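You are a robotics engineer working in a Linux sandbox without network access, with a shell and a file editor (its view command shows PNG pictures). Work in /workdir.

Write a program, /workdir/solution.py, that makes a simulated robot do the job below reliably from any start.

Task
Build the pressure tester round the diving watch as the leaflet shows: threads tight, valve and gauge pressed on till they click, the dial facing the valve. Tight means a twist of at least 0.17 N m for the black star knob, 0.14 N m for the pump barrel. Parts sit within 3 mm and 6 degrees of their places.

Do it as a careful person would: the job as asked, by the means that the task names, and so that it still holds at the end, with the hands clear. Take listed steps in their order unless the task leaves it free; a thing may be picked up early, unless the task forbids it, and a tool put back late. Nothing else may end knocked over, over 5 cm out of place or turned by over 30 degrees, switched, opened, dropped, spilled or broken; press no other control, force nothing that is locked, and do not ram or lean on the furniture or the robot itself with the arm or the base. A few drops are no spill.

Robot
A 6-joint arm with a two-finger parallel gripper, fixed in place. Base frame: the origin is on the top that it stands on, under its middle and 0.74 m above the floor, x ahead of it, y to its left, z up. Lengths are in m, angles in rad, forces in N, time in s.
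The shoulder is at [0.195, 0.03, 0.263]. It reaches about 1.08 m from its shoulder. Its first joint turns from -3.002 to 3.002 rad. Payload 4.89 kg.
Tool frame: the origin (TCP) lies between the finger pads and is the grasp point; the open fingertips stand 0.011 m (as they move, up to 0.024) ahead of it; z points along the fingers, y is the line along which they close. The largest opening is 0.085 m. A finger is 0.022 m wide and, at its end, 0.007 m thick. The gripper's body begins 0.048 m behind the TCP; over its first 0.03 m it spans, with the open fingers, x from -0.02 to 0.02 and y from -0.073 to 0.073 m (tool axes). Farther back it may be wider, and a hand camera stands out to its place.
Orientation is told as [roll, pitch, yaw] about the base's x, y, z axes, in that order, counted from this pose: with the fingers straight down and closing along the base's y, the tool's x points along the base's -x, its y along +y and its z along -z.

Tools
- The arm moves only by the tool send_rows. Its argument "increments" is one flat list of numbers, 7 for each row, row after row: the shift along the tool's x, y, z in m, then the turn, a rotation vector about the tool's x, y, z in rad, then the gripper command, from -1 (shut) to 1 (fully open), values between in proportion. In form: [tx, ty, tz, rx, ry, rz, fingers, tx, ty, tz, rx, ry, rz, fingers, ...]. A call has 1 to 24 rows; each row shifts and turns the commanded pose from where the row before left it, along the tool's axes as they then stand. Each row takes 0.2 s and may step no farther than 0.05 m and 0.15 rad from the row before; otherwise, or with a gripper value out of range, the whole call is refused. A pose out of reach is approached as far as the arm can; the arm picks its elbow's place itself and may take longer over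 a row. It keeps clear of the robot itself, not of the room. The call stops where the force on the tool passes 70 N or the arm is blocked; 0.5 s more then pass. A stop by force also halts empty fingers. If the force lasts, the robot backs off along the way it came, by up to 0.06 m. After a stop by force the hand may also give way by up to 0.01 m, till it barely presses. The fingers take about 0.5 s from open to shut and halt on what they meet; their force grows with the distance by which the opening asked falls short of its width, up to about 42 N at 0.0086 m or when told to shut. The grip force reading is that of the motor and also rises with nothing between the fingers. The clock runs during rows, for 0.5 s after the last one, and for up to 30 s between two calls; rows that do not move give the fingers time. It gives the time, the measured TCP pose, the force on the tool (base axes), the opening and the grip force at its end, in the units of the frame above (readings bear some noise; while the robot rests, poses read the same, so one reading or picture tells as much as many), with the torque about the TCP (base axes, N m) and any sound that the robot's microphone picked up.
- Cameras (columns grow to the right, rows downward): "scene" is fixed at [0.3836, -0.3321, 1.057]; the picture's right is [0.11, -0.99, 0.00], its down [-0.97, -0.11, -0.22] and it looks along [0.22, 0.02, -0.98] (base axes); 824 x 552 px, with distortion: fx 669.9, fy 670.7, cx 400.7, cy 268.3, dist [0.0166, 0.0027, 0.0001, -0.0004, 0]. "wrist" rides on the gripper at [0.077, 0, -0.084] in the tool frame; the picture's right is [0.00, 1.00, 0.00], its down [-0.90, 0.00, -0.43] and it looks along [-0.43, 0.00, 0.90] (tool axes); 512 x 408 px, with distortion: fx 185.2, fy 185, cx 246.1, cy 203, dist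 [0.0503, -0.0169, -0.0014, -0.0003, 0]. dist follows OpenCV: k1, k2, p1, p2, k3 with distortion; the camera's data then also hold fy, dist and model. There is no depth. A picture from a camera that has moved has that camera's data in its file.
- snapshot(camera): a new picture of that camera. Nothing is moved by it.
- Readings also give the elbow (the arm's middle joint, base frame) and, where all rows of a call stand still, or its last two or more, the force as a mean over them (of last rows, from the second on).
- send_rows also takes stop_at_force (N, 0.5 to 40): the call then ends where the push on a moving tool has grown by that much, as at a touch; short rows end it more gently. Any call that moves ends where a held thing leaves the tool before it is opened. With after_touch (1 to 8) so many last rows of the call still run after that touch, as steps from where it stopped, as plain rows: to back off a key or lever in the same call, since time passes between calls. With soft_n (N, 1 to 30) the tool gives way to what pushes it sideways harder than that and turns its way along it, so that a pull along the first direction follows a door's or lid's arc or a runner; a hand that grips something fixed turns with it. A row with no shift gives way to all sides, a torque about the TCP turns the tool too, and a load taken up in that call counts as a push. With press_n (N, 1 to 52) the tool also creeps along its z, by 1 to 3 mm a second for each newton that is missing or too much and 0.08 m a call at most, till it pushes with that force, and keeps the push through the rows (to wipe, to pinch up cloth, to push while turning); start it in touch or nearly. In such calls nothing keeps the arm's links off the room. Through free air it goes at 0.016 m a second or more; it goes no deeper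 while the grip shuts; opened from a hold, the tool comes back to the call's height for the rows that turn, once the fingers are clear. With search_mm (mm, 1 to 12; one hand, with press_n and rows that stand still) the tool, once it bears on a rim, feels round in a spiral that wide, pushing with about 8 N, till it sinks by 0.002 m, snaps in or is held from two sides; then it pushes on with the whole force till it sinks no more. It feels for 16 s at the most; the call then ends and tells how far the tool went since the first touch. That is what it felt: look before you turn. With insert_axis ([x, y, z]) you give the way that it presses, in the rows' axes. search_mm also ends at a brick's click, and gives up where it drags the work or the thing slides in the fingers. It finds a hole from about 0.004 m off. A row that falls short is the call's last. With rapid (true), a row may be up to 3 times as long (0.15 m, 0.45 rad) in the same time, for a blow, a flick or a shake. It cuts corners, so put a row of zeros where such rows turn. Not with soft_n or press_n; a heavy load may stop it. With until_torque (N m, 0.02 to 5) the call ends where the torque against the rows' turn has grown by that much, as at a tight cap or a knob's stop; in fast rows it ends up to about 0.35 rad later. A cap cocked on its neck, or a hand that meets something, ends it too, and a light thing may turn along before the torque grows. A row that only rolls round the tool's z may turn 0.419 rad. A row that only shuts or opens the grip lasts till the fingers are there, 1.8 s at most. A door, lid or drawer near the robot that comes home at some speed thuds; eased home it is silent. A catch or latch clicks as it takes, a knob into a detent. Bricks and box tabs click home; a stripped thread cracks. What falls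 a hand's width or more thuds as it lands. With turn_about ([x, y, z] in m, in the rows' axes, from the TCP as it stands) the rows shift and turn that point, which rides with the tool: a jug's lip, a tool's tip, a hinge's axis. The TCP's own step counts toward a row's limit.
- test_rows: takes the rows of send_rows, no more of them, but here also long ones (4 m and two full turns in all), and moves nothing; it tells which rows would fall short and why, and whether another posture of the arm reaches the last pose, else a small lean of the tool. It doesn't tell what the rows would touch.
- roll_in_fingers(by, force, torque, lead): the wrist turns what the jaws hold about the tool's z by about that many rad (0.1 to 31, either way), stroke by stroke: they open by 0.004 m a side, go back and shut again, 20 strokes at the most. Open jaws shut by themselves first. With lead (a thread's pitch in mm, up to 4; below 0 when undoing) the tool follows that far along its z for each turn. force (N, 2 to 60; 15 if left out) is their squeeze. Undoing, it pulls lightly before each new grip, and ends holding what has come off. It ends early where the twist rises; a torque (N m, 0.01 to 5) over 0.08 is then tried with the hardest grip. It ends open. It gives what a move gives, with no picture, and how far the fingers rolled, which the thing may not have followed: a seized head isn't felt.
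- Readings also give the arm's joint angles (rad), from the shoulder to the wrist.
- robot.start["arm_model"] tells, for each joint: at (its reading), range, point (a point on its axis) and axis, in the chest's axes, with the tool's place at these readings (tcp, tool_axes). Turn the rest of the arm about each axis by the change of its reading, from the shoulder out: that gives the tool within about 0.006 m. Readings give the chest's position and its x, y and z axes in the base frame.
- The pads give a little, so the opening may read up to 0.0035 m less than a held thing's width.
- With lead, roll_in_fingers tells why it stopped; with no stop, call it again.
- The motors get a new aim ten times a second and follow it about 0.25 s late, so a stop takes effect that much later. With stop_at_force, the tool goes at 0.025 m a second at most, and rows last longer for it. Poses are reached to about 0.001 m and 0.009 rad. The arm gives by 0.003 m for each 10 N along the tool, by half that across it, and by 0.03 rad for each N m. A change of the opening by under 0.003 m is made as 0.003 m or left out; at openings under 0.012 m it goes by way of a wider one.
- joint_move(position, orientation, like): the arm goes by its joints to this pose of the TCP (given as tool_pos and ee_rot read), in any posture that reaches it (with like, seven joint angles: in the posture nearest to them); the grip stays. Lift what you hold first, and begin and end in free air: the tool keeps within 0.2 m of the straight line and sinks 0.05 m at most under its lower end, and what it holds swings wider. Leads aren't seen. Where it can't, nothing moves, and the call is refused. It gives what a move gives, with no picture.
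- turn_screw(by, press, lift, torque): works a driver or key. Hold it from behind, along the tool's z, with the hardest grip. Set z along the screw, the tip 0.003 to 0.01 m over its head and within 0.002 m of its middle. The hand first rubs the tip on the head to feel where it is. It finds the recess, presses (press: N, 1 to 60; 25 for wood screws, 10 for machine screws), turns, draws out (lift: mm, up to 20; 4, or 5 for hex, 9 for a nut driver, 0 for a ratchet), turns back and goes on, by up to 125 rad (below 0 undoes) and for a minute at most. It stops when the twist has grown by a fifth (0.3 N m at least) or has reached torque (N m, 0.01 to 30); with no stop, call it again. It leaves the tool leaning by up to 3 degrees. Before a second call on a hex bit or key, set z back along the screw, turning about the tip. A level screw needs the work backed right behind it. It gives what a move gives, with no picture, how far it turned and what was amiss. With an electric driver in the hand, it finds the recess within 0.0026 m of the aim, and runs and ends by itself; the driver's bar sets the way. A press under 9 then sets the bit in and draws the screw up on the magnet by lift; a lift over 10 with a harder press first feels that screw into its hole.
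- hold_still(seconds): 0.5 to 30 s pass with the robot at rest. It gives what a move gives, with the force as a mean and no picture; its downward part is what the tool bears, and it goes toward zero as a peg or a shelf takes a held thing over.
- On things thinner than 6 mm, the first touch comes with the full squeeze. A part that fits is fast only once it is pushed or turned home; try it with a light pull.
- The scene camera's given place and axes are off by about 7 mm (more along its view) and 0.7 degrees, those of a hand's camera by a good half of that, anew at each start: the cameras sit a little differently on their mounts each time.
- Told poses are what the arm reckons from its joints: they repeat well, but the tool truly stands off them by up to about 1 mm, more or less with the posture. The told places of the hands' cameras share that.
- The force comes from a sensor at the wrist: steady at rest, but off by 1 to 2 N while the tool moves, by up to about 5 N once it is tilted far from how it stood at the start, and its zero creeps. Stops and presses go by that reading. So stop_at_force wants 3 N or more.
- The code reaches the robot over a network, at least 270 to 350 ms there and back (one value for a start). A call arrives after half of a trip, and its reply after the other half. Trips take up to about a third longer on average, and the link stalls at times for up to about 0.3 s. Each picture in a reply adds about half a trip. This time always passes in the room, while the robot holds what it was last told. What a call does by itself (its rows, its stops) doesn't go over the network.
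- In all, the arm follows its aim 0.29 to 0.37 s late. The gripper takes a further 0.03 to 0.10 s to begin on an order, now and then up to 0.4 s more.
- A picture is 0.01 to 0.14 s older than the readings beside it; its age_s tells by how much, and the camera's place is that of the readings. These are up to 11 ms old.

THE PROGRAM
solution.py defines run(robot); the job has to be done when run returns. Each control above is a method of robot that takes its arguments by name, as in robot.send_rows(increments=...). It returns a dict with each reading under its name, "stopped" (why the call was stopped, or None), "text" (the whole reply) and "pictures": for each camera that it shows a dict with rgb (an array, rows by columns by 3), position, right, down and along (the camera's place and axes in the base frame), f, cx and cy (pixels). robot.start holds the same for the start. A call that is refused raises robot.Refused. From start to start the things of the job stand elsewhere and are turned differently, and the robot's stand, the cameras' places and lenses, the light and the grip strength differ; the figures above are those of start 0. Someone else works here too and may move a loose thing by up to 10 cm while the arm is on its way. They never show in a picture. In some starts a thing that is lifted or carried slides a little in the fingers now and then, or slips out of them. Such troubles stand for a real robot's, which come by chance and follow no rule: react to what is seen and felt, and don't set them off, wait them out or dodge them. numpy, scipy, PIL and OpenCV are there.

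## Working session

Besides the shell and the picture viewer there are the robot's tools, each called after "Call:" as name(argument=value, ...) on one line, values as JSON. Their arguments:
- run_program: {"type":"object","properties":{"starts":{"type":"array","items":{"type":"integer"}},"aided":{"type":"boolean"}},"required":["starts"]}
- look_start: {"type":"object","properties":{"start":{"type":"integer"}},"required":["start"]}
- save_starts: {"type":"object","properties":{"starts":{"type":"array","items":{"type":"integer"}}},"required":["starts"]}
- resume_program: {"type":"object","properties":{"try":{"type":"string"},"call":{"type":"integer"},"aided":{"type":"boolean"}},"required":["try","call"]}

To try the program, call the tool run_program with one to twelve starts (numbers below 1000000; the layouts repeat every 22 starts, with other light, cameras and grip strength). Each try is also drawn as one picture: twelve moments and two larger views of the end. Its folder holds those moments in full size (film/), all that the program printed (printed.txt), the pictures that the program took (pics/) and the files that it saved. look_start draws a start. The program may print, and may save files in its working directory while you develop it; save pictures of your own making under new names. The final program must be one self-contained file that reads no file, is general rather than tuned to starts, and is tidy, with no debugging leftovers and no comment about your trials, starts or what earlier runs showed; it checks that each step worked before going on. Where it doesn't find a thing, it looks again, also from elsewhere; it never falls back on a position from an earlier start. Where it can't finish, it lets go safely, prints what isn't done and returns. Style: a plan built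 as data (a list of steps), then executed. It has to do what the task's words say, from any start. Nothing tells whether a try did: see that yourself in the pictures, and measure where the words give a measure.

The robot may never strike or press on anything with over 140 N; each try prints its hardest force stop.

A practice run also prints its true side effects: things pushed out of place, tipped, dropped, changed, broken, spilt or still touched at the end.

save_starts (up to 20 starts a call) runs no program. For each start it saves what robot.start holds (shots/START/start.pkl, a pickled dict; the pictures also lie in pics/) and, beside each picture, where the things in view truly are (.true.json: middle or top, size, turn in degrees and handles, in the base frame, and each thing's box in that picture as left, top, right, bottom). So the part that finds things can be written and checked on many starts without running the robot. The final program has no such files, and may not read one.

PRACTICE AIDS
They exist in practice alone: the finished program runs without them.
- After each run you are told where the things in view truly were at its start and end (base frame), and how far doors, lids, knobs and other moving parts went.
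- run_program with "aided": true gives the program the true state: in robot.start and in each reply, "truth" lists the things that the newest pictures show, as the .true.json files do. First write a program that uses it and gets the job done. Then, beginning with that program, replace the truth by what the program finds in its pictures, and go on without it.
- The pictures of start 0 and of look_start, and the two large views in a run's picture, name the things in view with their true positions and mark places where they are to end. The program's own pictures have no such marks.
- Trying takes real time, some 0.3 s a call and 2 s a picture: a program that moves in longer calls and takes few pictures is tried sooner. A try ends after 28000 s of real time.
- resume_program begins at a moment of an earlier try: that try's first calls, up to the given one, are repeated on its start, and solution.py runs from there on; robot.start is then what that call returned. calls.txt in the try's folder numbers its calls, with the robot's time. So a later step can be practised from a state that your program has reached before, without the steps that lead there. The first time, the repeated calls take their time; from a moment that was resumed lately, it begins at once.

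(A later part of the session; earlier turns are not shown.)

View /workdir/v/m6.png

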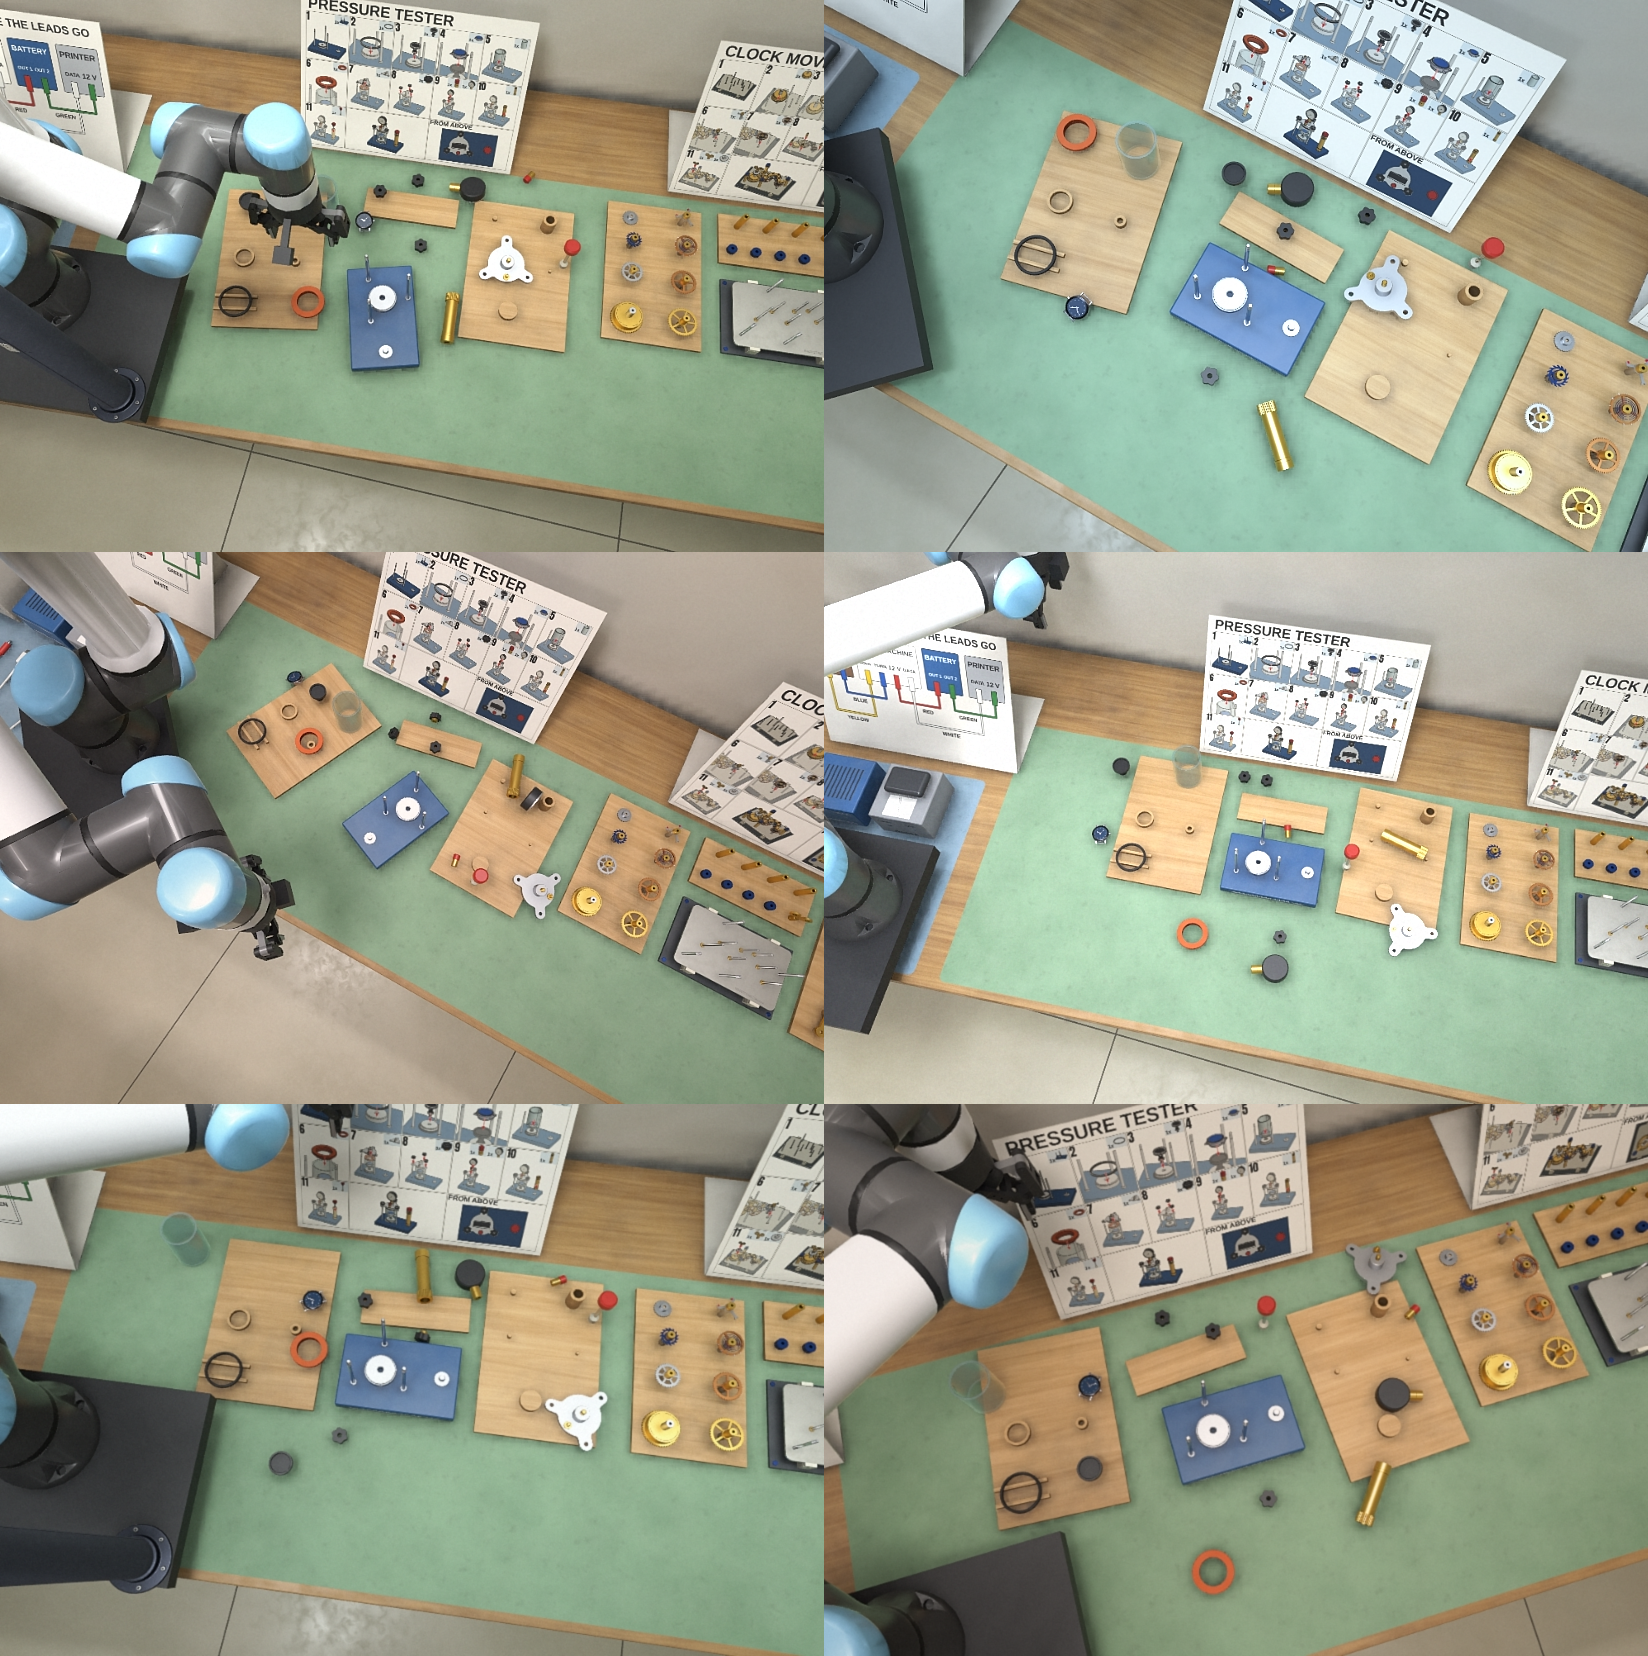

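View /workdir/v/m12.png

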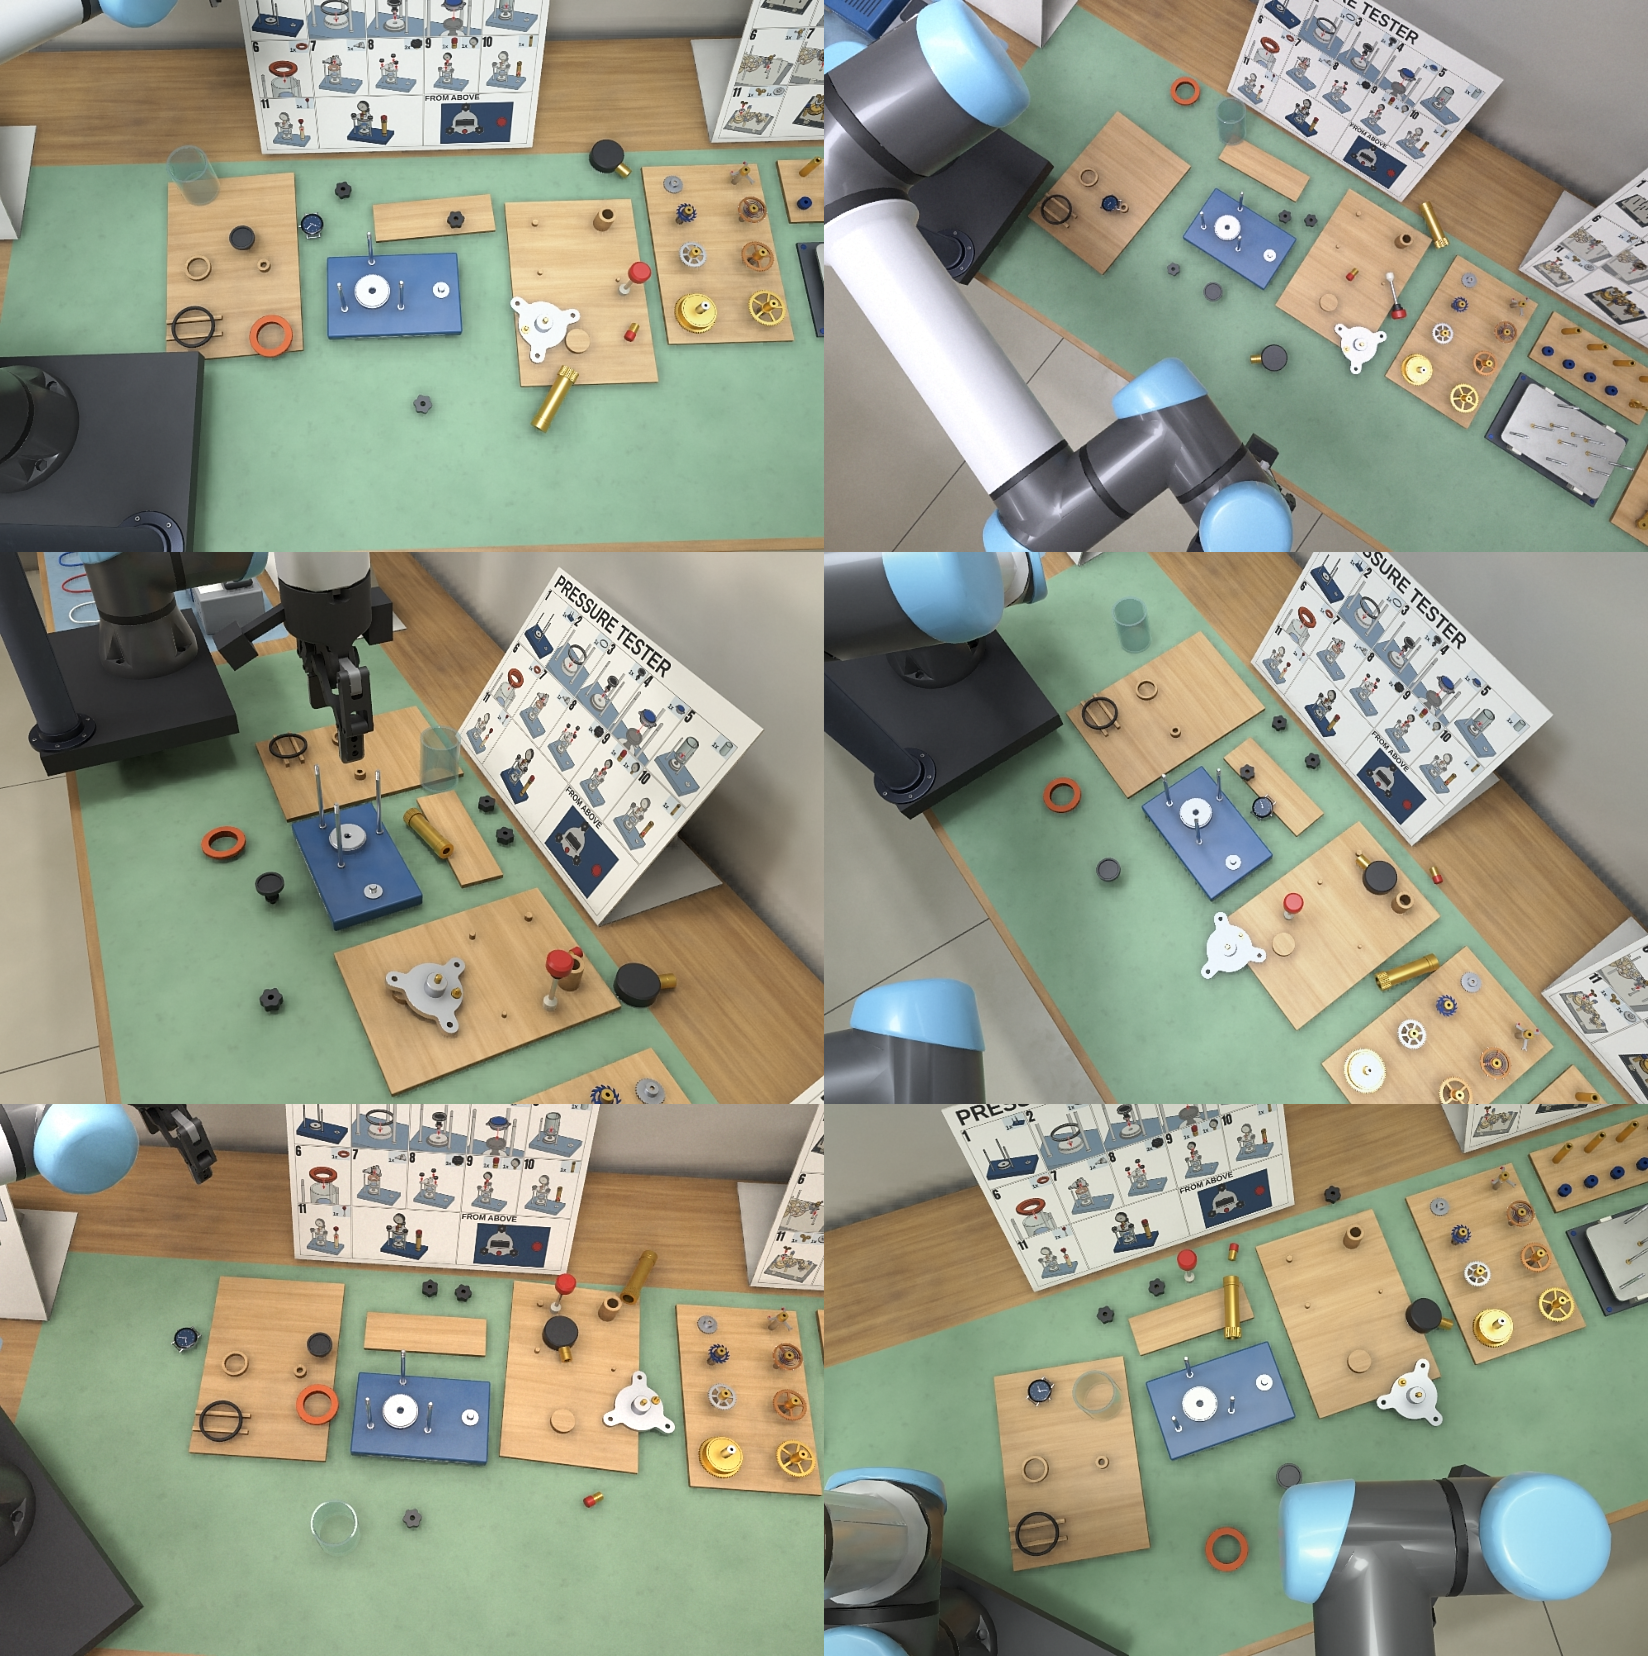

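View /workdir/v/m18.png

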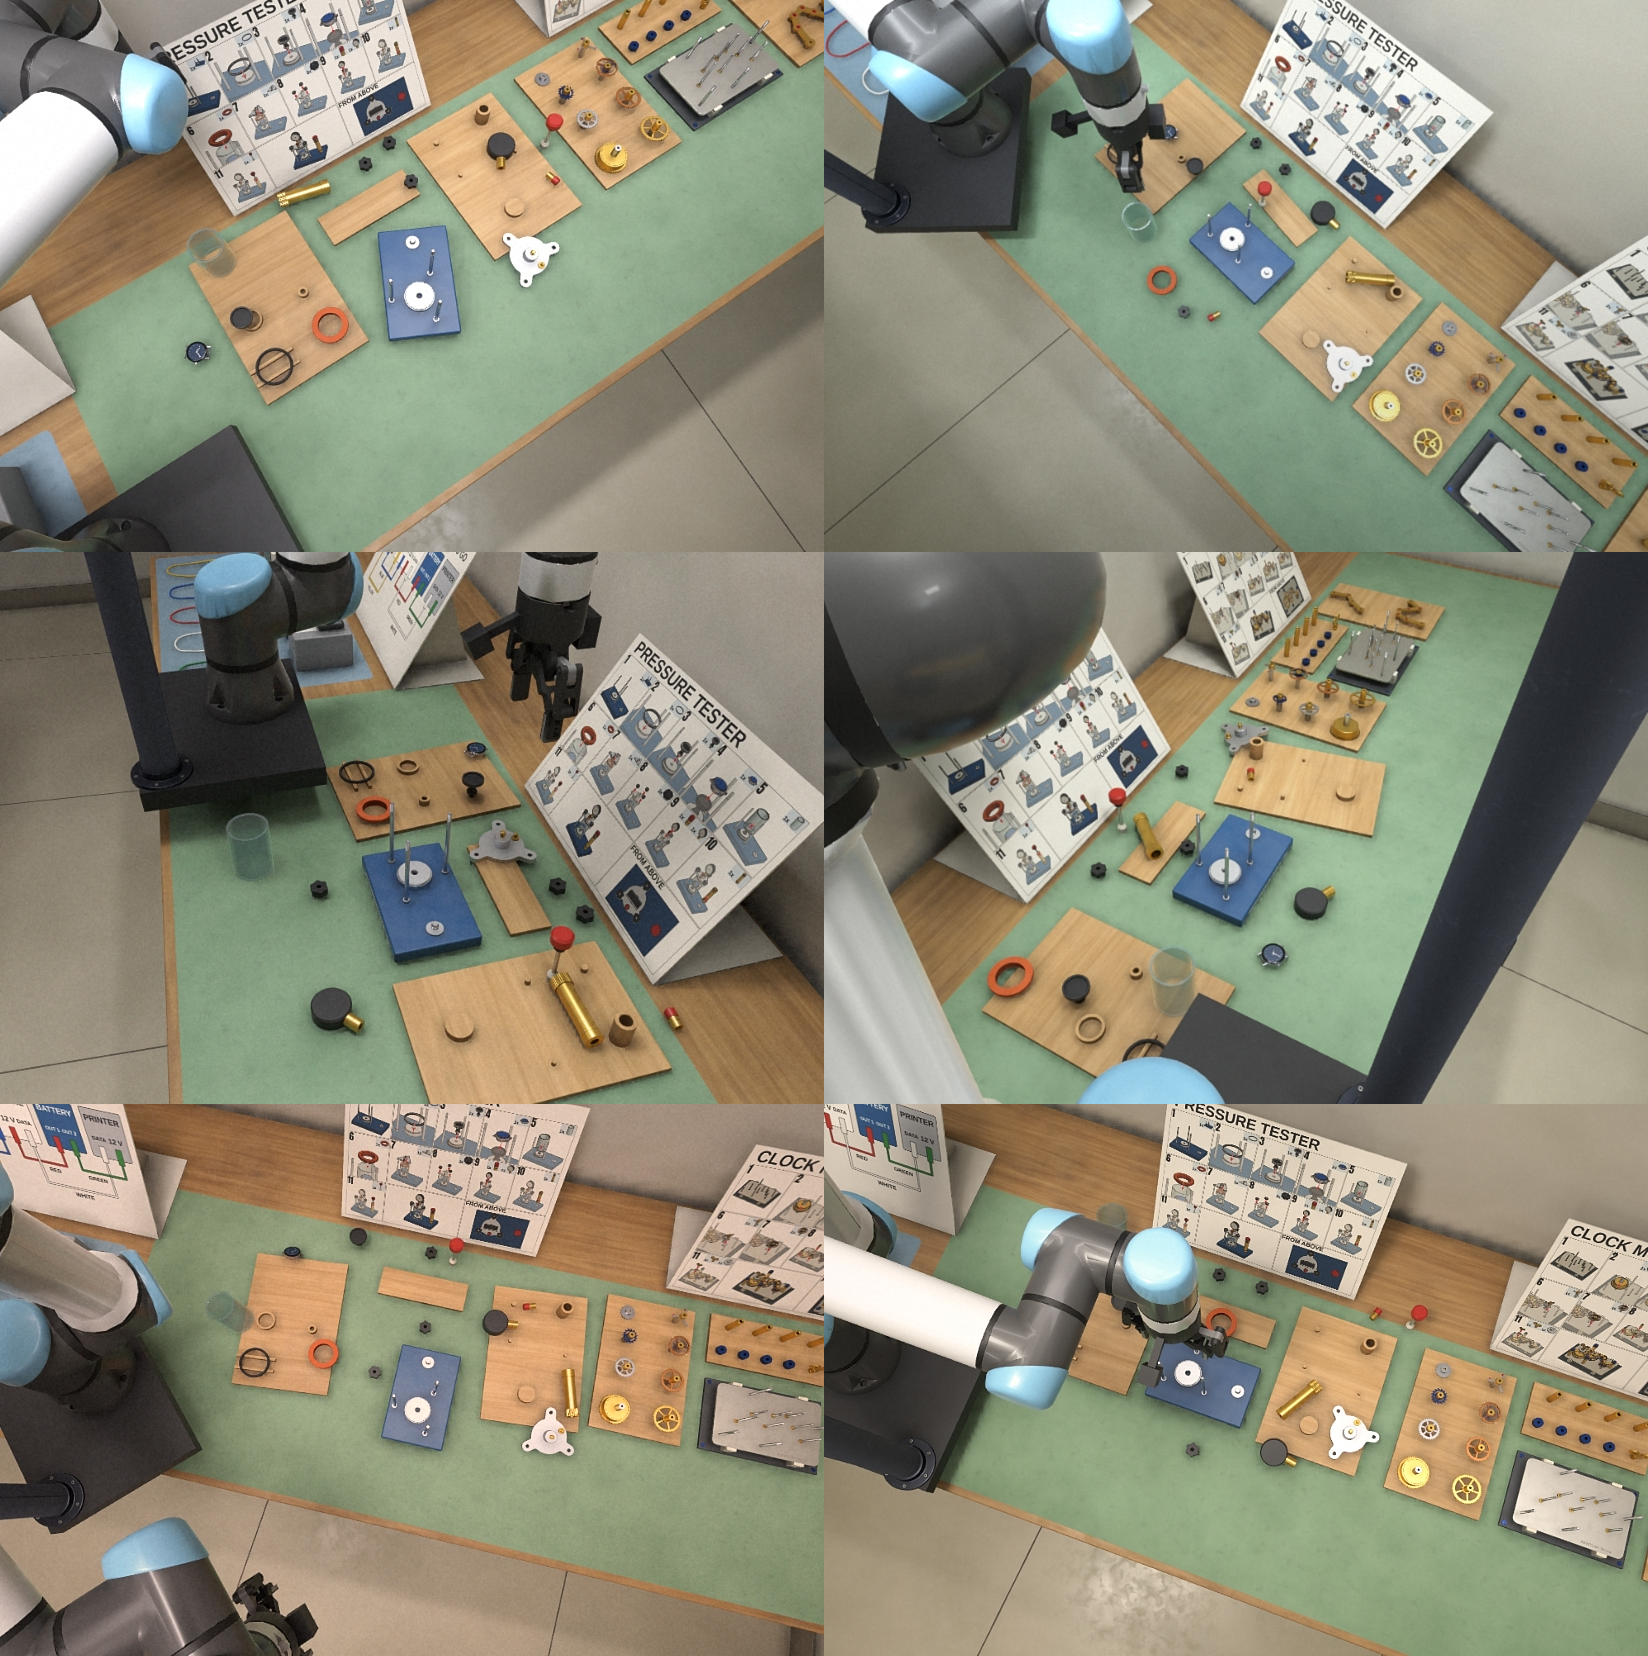

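```bash
cd /workdir; cat > solution.py <<'EOF'
import numpy as np, cv2, pickle, time
from scipy.spatial.transform import Rotation as Rot
R0=np.diag([-1.,1,-1])
def rot(e): return Rot.from_euler('xyz',e).as_matrix()@R0
def eul(R): return Rot.from_matrix(R@R0).as_euler('xyz')
def unit(v): v=np.asarray(v,float); return v/np.linalg.norm(v)
CP=np.array([0.077,0,-0.084]); CA=np.array([[0,-0.902,-0.431],[1,0,0],[0,-0.431,0.902]])
class A:
    def __init__(s,r): s.r=r; s.s=r.start; s.g=1.
    def pose(s): return np.array(s.s['tool_pos']),rot(s.s['ee_rot'])
    def go(s,p,R,**k):
        p0,Ra=s.pose(); rv=Rot.from_matrix(Ra.T@R).as_rotvec()
        n=max(1,int(np.ceil(max(np.linalg.norm(p-p0)/0.045,np.linalg.norm(rv)/0.14))))
        rows=[]
        for i in range(n):
            Ri=Ra@Rot.from_rotvec(rv*i/n).as_matrix()
            rows.append(list(Ri.T@(p-p0)/n)+list(rv/n)+[s.g])
        for i in range(0,n,24):
            t=time.time()
            s.s=s.r.send_rows(increments=[float(x) for r in rows[i:i+24] for x in r],**k)
        p1,R1=s.pose()
        print('go err',np.round((p1-p)*1000,1),np.round(Rot.from_matrix(R.T@R1).as_rotvec(),3),s.s['stopped'],s.s['clock'],list(s.s.get('pictures',{})),s.s['joint angles'])
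    def cam(s,c,target,down):
        a=unit(target-c); d=unit(down-a*(down@a)); r=np.cross(d,a)
        Rc=np.stack([r,d,a],1); R=Rc@CA.T; R=Rot.from_matrix(R).as_matrix()
        s.go(c-R@CP,R)
def run(robot):
    a=A(robot)
    print(robot.start['text'])
    print({k:type(v) for k,v in robot.start.items()})
    print(robot.start.get('truth'))
    p,R=a.pose()
    a.go(np.array([0.3,-0.48,0.3]),rot([0,0,0]))
    print(a.s['text']); print({k:type(v) for k,v in a.s.items()})
    n=unit([-0.8,0,0.55])
    for z,x in ((0.21,0.60),(0.12,0.55)):
        for y in (-0.33,-0.43,-0.53,-0.63):
            t=np.array([x,y,z])
            c=t+n*0.15
            a.cam(c,t,np.array([0,0,1.]))
            s=robot.snapshot(camera='wrist')
            print(s['text'])
    robot.snapshot(camera='scene')
EOF
cat shots/12/pics/000_scene.true.json | python3 -c "
import json,sys
for t in json.load(sys.stdin)['things']: print(t)"
```

```text
{'name': 'tester base', 'centre': [0.247, -0.467, 0.067], 'size': [0.19, 0.12, 0.133], 'yaw': -90.0, 'tilt': 0, 'foot_top_z': [0.0, 0.133], 'box': [327, 232, 463, 340]}
{'name': 'black seal ring', 'centre': [0.207, -0.185, 0.019], 'size': [0.061, 0.059, 0.005], 'yaw': -86.0, 'tilt': 0, 'foot_top_z': [0.016, 0.021], 'box': [171, 305, 215, 348]}
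{'name': 'watch stand', 'centre': [0.329, -0.253, 0.028], 'size': [0.037, 0.037, 0.039], 'yaw': -29.0, 'tilt': 0, 'foot_top_z': [0.008, 0.047], 'box': [229, 225, 255, 250]}
{'name': 'diving watch', 'centre': [0.362, -0.348, 0.007], 'size': [0.041, 0.037, 0.013], 'yaw': 5.0, 'tilt': 0, 'foot_top_z': [0.0, 0.013], 'box': [298, 212, 324, 239]}
{'name': 'clear cylinder', 'centre': [0.427, -0.179, 0.048], 'size': [0.06, 0.058, 0.08], 'yaw': -142.0, 'tilt': 0, 'foot_top_z': [0.008, 0.088], 'box': [166, 145, 220, 206]}
{'name': 'orange lip seal', 'centre': [0.191, -0.294, 0.014], 'size': [0.061, 0.059, 0.012], 'yaw': 134.0, 'tilt': 0, 'foot_top_z': [0.008, 0.02], 'box': [249, 315, 293, 357]}
{'name': 'chamber lid', 'centre': [0.199, -0.688, 0.025], 'size': [0.1, 0.09, 0.034], 'yaw': -164.0, 'tilt': 0, 'foot_top_z': [0.008, 0.042], 'box': [509, 297, 580, 364]}
{'name': 'pump plunger', 'centre': [0.245, -0.799, 0.053], 'size': [0.028, 0.028, 0.09], 'yaw': -176.0, 'tilt': 0, 'foot_top_z': [0.008, 0.098], 'box': [618, 262, 652, 296]}
{'name': 'black star knob', 'centre': [0.09, -0.503, 0.008], 'size': [0.025, 0.025, 0.016], 'yaw': -132.0, 'tilt': 0, 'foot_top_z': [0.0, 0.016], 'box': [413, 395, 432, 414]}
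{'name': 'black star knob', 'centre': [0.36, -0.563, 0.016], 'size': [0.025, 0.025, 0.016], 'yaw': 2.0, 'tilt': 0, 'foot_top_z': [0.008, 0.024], 'box': [447, 211, 465, 229]}
{'name': 'black star knob', 'centre': [0.416, -0.396, 0.008], 'size': [0.025, 0.025, 0.016], 'yaw': -107.0, 'tilt': 0, 'foot_top_z': [0.0, 0.016], 'box': [335, 182, 352, 199]}
{'name': 'pressure gauge', 'centre': [0.456, -0.809, 0.01], 'size': [0.05, 0.02, 0.069], 'yaw': 132.0, 'tilt': 90, 'foot_top_z': [0.0, 0.02], 'box': [589, 139, 632, 178]}
{'name': 'red bleed valve', 'centre': [0.182, -0.803, 0.015], 'size': [0.014, 0.014, 0.025], 'yaw': -34.0, 'tilt': 87, 'foot_top_z': [0.007, 0.023], 'box': [623, 323, 640, 342]}
{'name': 'pump barrel', 'centre': [0.091, -0.683, 0.017], 'size': [0.026, 0.025, 0.092], 'yaw': 57.0, 'tilt': 84, 'foot_top_z': [0.0, 0.034], 'box': [530, 365, 579, 433]}
{'name': 'pressure tester leaflet', 'centre': [0.581, -0.48, 0.133], 'size': [0.42, 0.193, 0.265], 'yaw': -90.0, 'tilt': 0, 'foot_top_z': [0.0, 0.265], 'box': [236, -16, 551, 154]}
{'name': 'seal board', 'centre': [0.305, -0.233, 0.01], 'size': [0.192, 0.28, 0.019], 'yaw': -86.0, 'tilt': 0, 'foot_top_z': [0.0, 0.019], 'box': [166, 172, 303, 360]}
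```

Call:
look_start(start=12)

```text
clock: 0.0
tool_pos: [0.5121, -0.2235, 0.3341]
ee_rot: [-0.001, 0.0, 0.002]
wrist_force: [0.0, 0.0, 0.0]
torque: [0.0, 0.0, 0.0]
opening: 0.0851
gripper_force: 0.0
joint angles: [-0.728, 0.024, 0.0, 1.836, 1.861, 1.573, -0.728]
elbow: [0.0719, -0.0021, 0.6882]
chest position: [0.0001, -0.0001, 0.263]
chest axes: [[1.0, 0.0004, 0.0], [-0.0004, 1.0, 0.0], [0.0, 0.0, 1.0]]
pictures: runs/003_start12/pics/000_scene.png, runs/003_start12/pics/000_wrist.png
```

Call:
run_program(starts=[12], aided=true)

```text
start 12: the program ran to its end; ended at 24 s after 18 calls; force stops 0; side effects: none; picture: runs/004_start12/film.png
truly, at the start (base frame, m): tester base middle [0.247, -0.467, 0.067], turned -90.0 degrees; black seal ring middle [0.207, -0.185, 0.019], turned -86.0 degrees; watch stand middle [0.329, -0.253, 0.028], turned -29.0 degrees; diving watch middle [0.362, -0.348, 0.007], turned 5.0 degrees; clear cylinder middle [0.427, -0.179, 0.048], turned -142.0 degrees; orange lip seal middle [0.191, -0.294, 0.014], turned 134.0 degrees; chamber lid middle [0.199, -0.688, 0.025], turned -164.0 degrees; pump plunger middle [0.245, -0.799, 0.053], turned -176.0 degrees; black star knob middle [0.09, -0.503, 0.008], turned -132.0 degrees; black star knob middle [0.36, -0.563, 0.016], turned 2.0 degrees; black star knob middle [0.416, -0.396, 0.008], turned -107.0 degrees; pressure gauge middle [0.456, -0.809, 0.01], turned 132.0 degrees; red bleed valve middle [0.182, -0.803, 0.015], turned -34.0 degrees; pump barrel middle [0.091, -0.683, 0.017], turned 57.0 degrees; pressure tester leaflet middle [0.581, -0.48, 0.133], turned -90.0 degrees; seal board middle [0.305, -0.233, 0.01], turned -86.0 degrees
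truly, at the end (base frame, m): tester base middle [0.247, -0.467, 0.067], turned -90.0 degrees; black seal ring middle [0.207, -0.185, 0.019], turned -86.0 degrees; watch stand middle [0.329, -0.253, 0.028], turned -29.0 degrees; diving watch middle [0.362, -0.348, 0.007], turned 5.0 degrees; orange lip seal middle [0.191, -0.294, 0.014], turned 134.0 degrees; chamber lid middle [0.199, -0.688, 0.025], turned -164.0 degrees; pump plunger middle [0.245, -0.799, 0.053], turned -176.0 degrees; black star knob middle [0.09, -0.503, 0.008], turned -132.0 degrees; black star knob middle [0.36, -0.563, 0.016], turned 2.0 degrees; pressure gauge middle [0.456, -0.809, 0.01], turned 132.0 degrees; red bleed valve middle [0.182, -0.803, 0.015], turned -34.0 degrees; pump barrel middle [0.091, -0.683, 0.017], turned 57.0 degrees; pressure tester leaflet middle [0.581, -0.48, 0.133], turned -90.0 degrees; knob board middle [0.37, -0.531, 0.004], turned -86.0 degrees; ratchet wheel middle [0.412, -0.898, 0.014], turned -90.0 degrees; pump board middle [0.252, -0.736, 0.022], turned -90.0 degrees
e': [0.182, -0.803, 0.015], 'size': [0.014, 0.014, 0.025], 'yaw': -34.0, 'tilt': 87, 'foot_top_z': [0.007, 0.023]}, {'name': 'pump barrel', 'centre': [0.091, -0.683, 0.017], 'size': [0.026, 0.025, 0.092], 'yaw': 57.0, 'tilt': 84, 'foot_top_z': [0.0, 0.034]}, {'name': 'pressure tester leaflet', 'centre': [0.581, -0.48, 0.133], 'size': [0.42, 0.193, 0.265], 'yaw': -90.0, 'tilt': 0, 'foot_top_z': [0.0, 0.265]}, {'name': 'seal board', 'centre': [0.305, -0.233, 0.01], 'size': [0.192, 0.28, 0.019], 'yaw': -86.0, 'tilt': 0, 'foot_top_z': [0.0, 0.019]}]
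go err [-0.8  0.4 -0.6] [ 0.     0.    -0.002] None 2.5 [] [-1.361, 0.127, 0.0, 1.817, 1.944, 1.571, -1.361]
clock: 2.5
tool_pos: [0.2992, -0.4796, 0.2994]
ee_rot: [0.0, 0.0, 0.002]
wrist_force: [-0.3, -0.2, 0.0]
torque: [0.03, -0.03, 0.0]
opening: 0.0851
gripper_force: 0.1
joint angles: [-1.361, 0.127, 0.0, 1.817, 1.944, 1.571, -1.361]
elbow: [0.0779, -0.0511, 0.685]
joints allow a turn about the tool's z of: [4.363, -1.571]
chest position: [0.0001, -0.0001, 0.263]
chest axes: [[1.0, -0.0001, 0.0], [0.0001, 1.0, 0.0], [0.0, 0.0, 1.0]]
{'stopped': <class 'NoneType'>, 'text': <class 'str'>, 'clock': <class 'float'>, 'tool_pos': <class 'list'>, 'ee_rot': <class 'list'>, 'wrist_force': <class 'list'>, 'torque': <class 'list'>, 'opening': <class 'float'>, 'gripper_force': <class 'float'>, 'joint angles': <class 'list'>, 'elbow': <class 'list'>, "joints allow a turn about the tool's z of": <class 'list'>, 'chest position': <class 'list'>, 'chest axes': <class 'list'>, 'truth': <class 'list'>, 'pictures': <class 'dict'>}
go err [1.4 0.2 1. ] [0.001 0.001 0.002] None 5.2 [] [-0.942, 0.234, 0.0, 1.986, 2.546, 1.155, -0.871]
taken
go err [-0.2 -1.5 -0.2] [-0.002  0.001  0.002] None 7.3 [] [-1.047, 0.368, 0.0, 1.789, 2.435, 1.122, -0.983]
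taken
go err [-0.3  1.7  0.2] [ 0.001 -0.001  0.002] None 10.2 [] [-1.121, 0.515, 0.0, 1.552, 2.313, 1.105, -1.061]
taken
go err [ 0.1 -1.   0.4] [-0.003  0.001  0.002] None 12.2 [] [-1.182, 0.698, 0.0, 1.234, 2.147, 1.091, -1.127]
taken
go err [-0.5 -1.1 -1.8] [ 0.002  0.003 -0.003] None 16.1 [] [-1.031, 0.328, 0.0, 2.176, 2.793, 1.131, -0.969]
taken
go err [ 0.4  0.8 -0. ] [ 0.003 -0.006 -0.002] None 19.0 [] [-1.126, 0.44, 0.0, 1.972, 2.662, 1.1, -1.066]
taken
go err [-0.  -0.4  0.1] [-0.003  0.005 -0.002] None 21.0 [] [-1.192, 0.578, 0.0, 1.714, 2.496, 1.091, -1.145]
taken
go err [-0.2  0.6  0.2] [-0.001 -0.002 -0.   ] None 22.9 [] [-1.246, 0.733, 0.0, 1.422, 2.335, 1.075, -1.201]
taken
```

View /workdir/runs/003_start12/pics/000_scene.png

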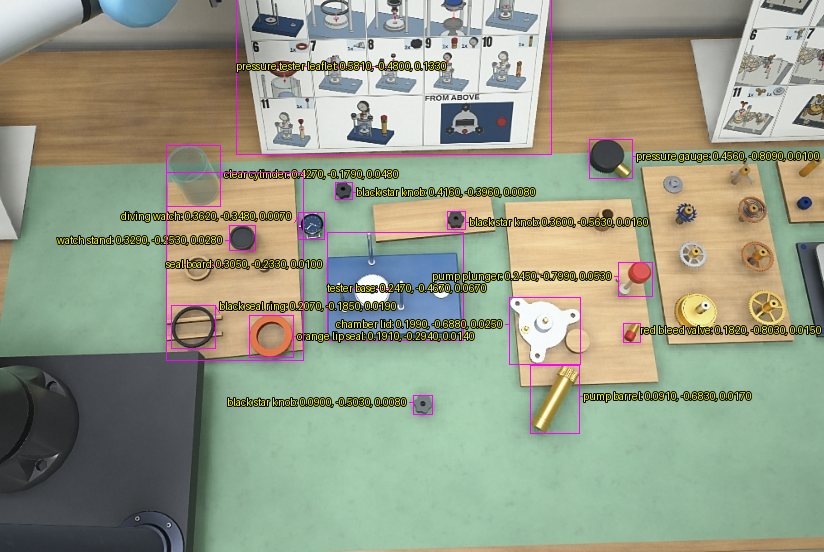

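```bash
cd /workdir; ls runs/004_start12 runs/004_start12/pics; cat runs/004_start12/calls.txt | head; python3 -c "
import cv2,numpy as np,glob
f=sorted(glob.glob('runs/004_start12/pics/*wrist.png'))[1:]
print(f)
ims=[cv2.rotate(cv2.imread(x),cv2.ROTATE_180) for x in f]
cv2.imwrite('v/a.png',np.vstack([np.hstack(ims[:3]),np.hstack(ims[4:7])]))
"
```

```text
runs/004_start12:
calls.txt
film
film.png
pics
printed.txt
solution.py

runs/004_start12/pics:
000_scene.json
000_scene.png
000_wrist.json
000_wrist.png
004_wrist.json
004_wrist.png
006_wrist.json
006_wrist.png
008_wrist.json
008_wrist.png
011_wrist.json
011_wrist.png
014_wrist.json
014_wrist.png
016_wrist.json
016_wrist.png
018_wrist.json
018_wrist.png
021_wrist.json
021_wrist.png
022_scene.json
022_scene.png
1 2.5 s send_rows
2 5.2 s send_rows
3 5.5 s snapshot
4 7.3 s send_rows
5 7.6 s snapshot
6 10.2 s send_rows
7 10.5 s snapshot
8 12.2 s send_rows
9 12.6 s snapshot
10 16.1 s send_rows
['runs/004_start12/pics/004_wrist.png', 'runs/004_start12/pics/006_wrist.png', 'runs/004_start12/pics/008_wrist.png', 'runs/004_start12/pics/011_wrist.png', 'runs/004_start12/pics/014_wrist.png', 'runs/004_start12/pics/016_wrist.png', 'runs/004_start12/pics/018_wrist.png', 'runs/004_start12/pics/021_wrist.png']
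```

View /workdir/v/a.png

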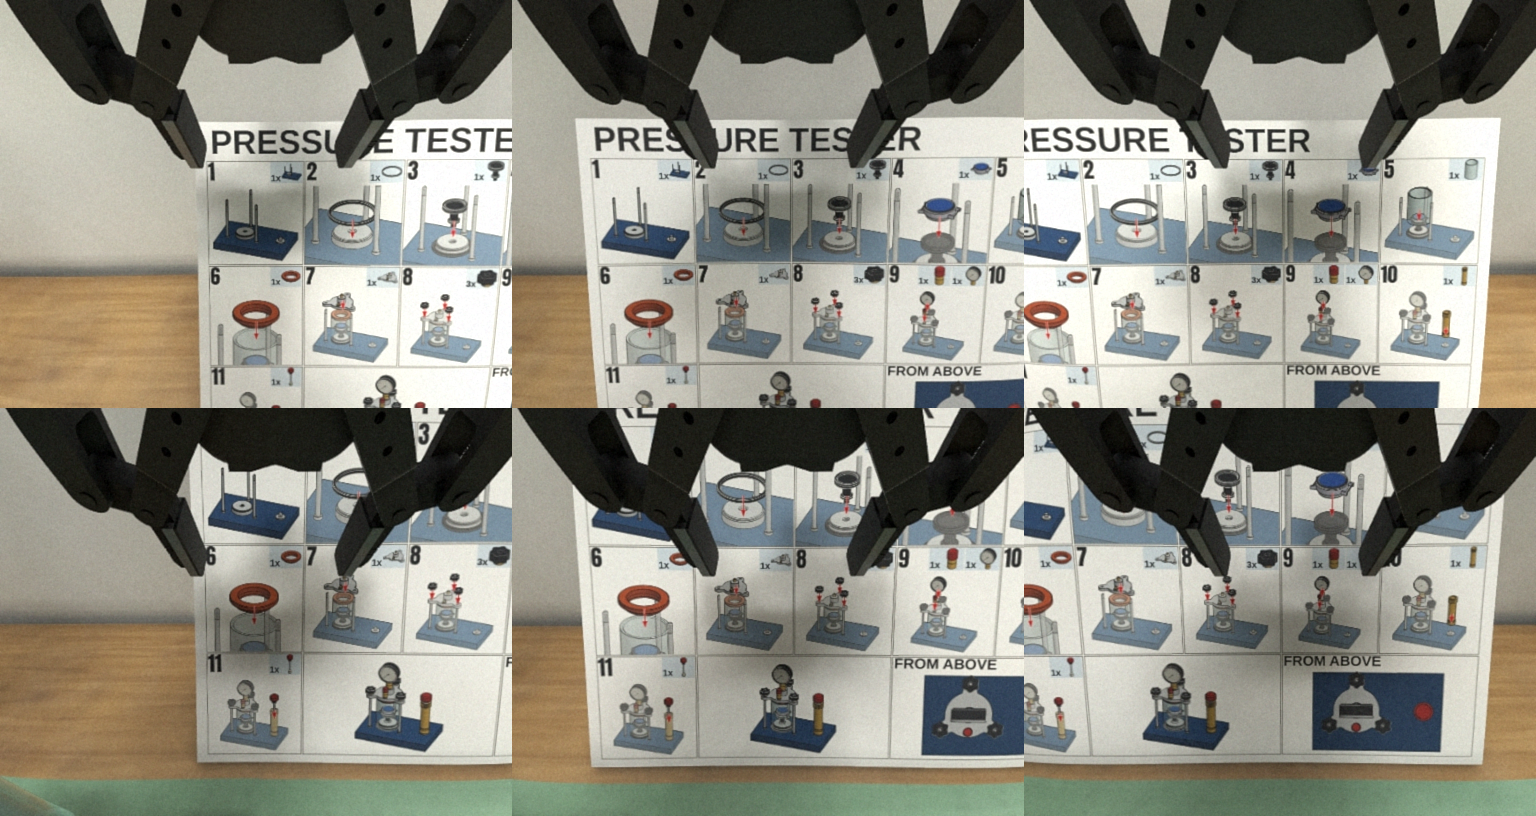

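```bash
cd /workdir; python3 -c "
import cv2,numpy as np,glob
f=sorted(glob.glob('runs/004_start12/pics/*wrist.png'))[1:]
ims=[cv2.rotate(cv2.imread(x),cv2.ROTATE_180) for x in f]
a=cv2.resize(ims[1][150:370,80:500],None,fx=3.5,fy=3.5,interpolation=cv2.INTER_CUBIC)
b=cv2.resize(ims[6][135:355,40:460],None,fx=3.5,fy=3.5,interpolation=cv2.INTER_CUBIC)
cv2.imwrite('v/a.png',np.vstack([a,b]))
"
python3 - <<'EOF'
s=open('/workdir/solution.py').read()
s=s[:s.index('def run')]+'''
def run(robot):
    a=A(robot)
    T=robot.start['truth']
    a.go(np.array([0.3,-0.48,0.3]),rot([0,0,0]))
    done=set()
    for t in T:
        if 'board' in t['name'] or 'leaflet' in t['name'] or t['name'] in done: continue
        done.add(t['name'])
        c=np.array(t['centre']); top=t['foot_top_z'][1]
        if t['name']=='tester base': c[2]=0.03
        for yaw in ((0,1.57,-1.57) if t['name'] in ('tester base','chamber lid') else (0,)):
            R=rot([0,0,yaw])
            p=np.array([c[0],c[1],max(top+0.03,0.075)])
            a.go(np.array([*a.pose()[0][:2],0.2]),a.pose()[1])
            a.go(np.array([*p[:2],0.2]),R)
            a.go(p,R)
            robot.snapshot(camera='wrist'); print(t['name'])
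'''
open('/workdir/solution.py','w').write(s)
EOF
```

```text
(no output)
```

View /workdir/v/a.png

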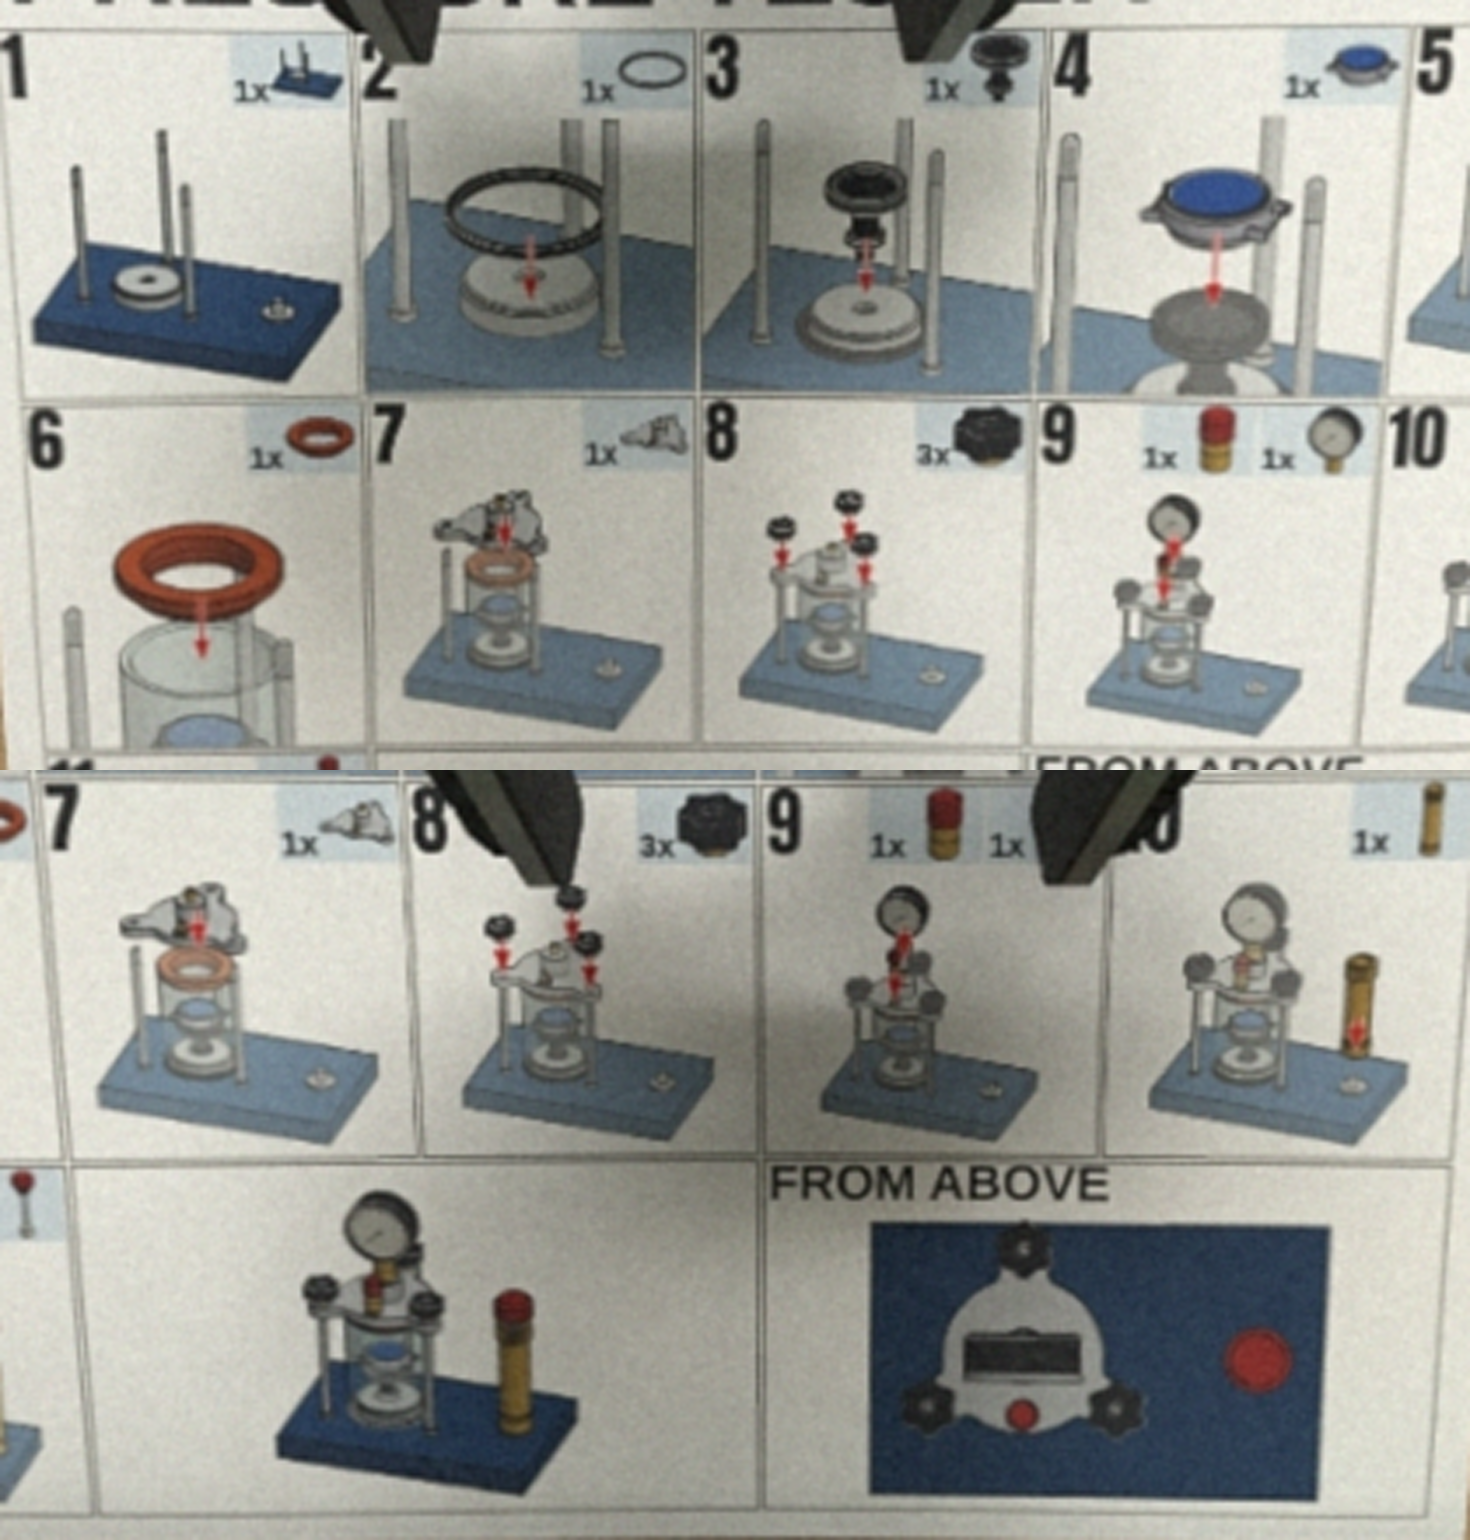

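```bash
cd /workdir; python3 - <<'EOF'
s=open('/workdir/solution.py').read()
s=s[:s.index('def run')].replace("        print('go err'","        if s.s['stopped']: print('go err'")+'''
def run(robot):
    a=A(robot)
    T=robot.start['truth']
    done=set()
    for t in T:
        if 'board' in t['name'] or 'leaflet' in t['name'] or t['name'] in done: continue
        done.add(t['name'])
        c=np.array(t['centre']); top=t['foot_top_z'][1]
        if t['name']=='tester base': c[2]=0.03
        for yaw in ((0,1.57,-1.57) if t['name'] in ('tester base','chamber lid') else (0,)):
            R=rot([0,0,yaw])
            p=np.array([c[0],c[1],max(top+0.025,0.045)])
            a.go(np.array([*a.pose()[0][:2],0.2]),a.pose()[1])
            a.go(np.array([*p[:2],0.2]),R)
            a.go(p,R)
            robot.snapshot(camera='wrist'); print(t['name'])
'''
open('/workdir/solution.py','w').write(s)
EOF
```

```text
(no output)
```

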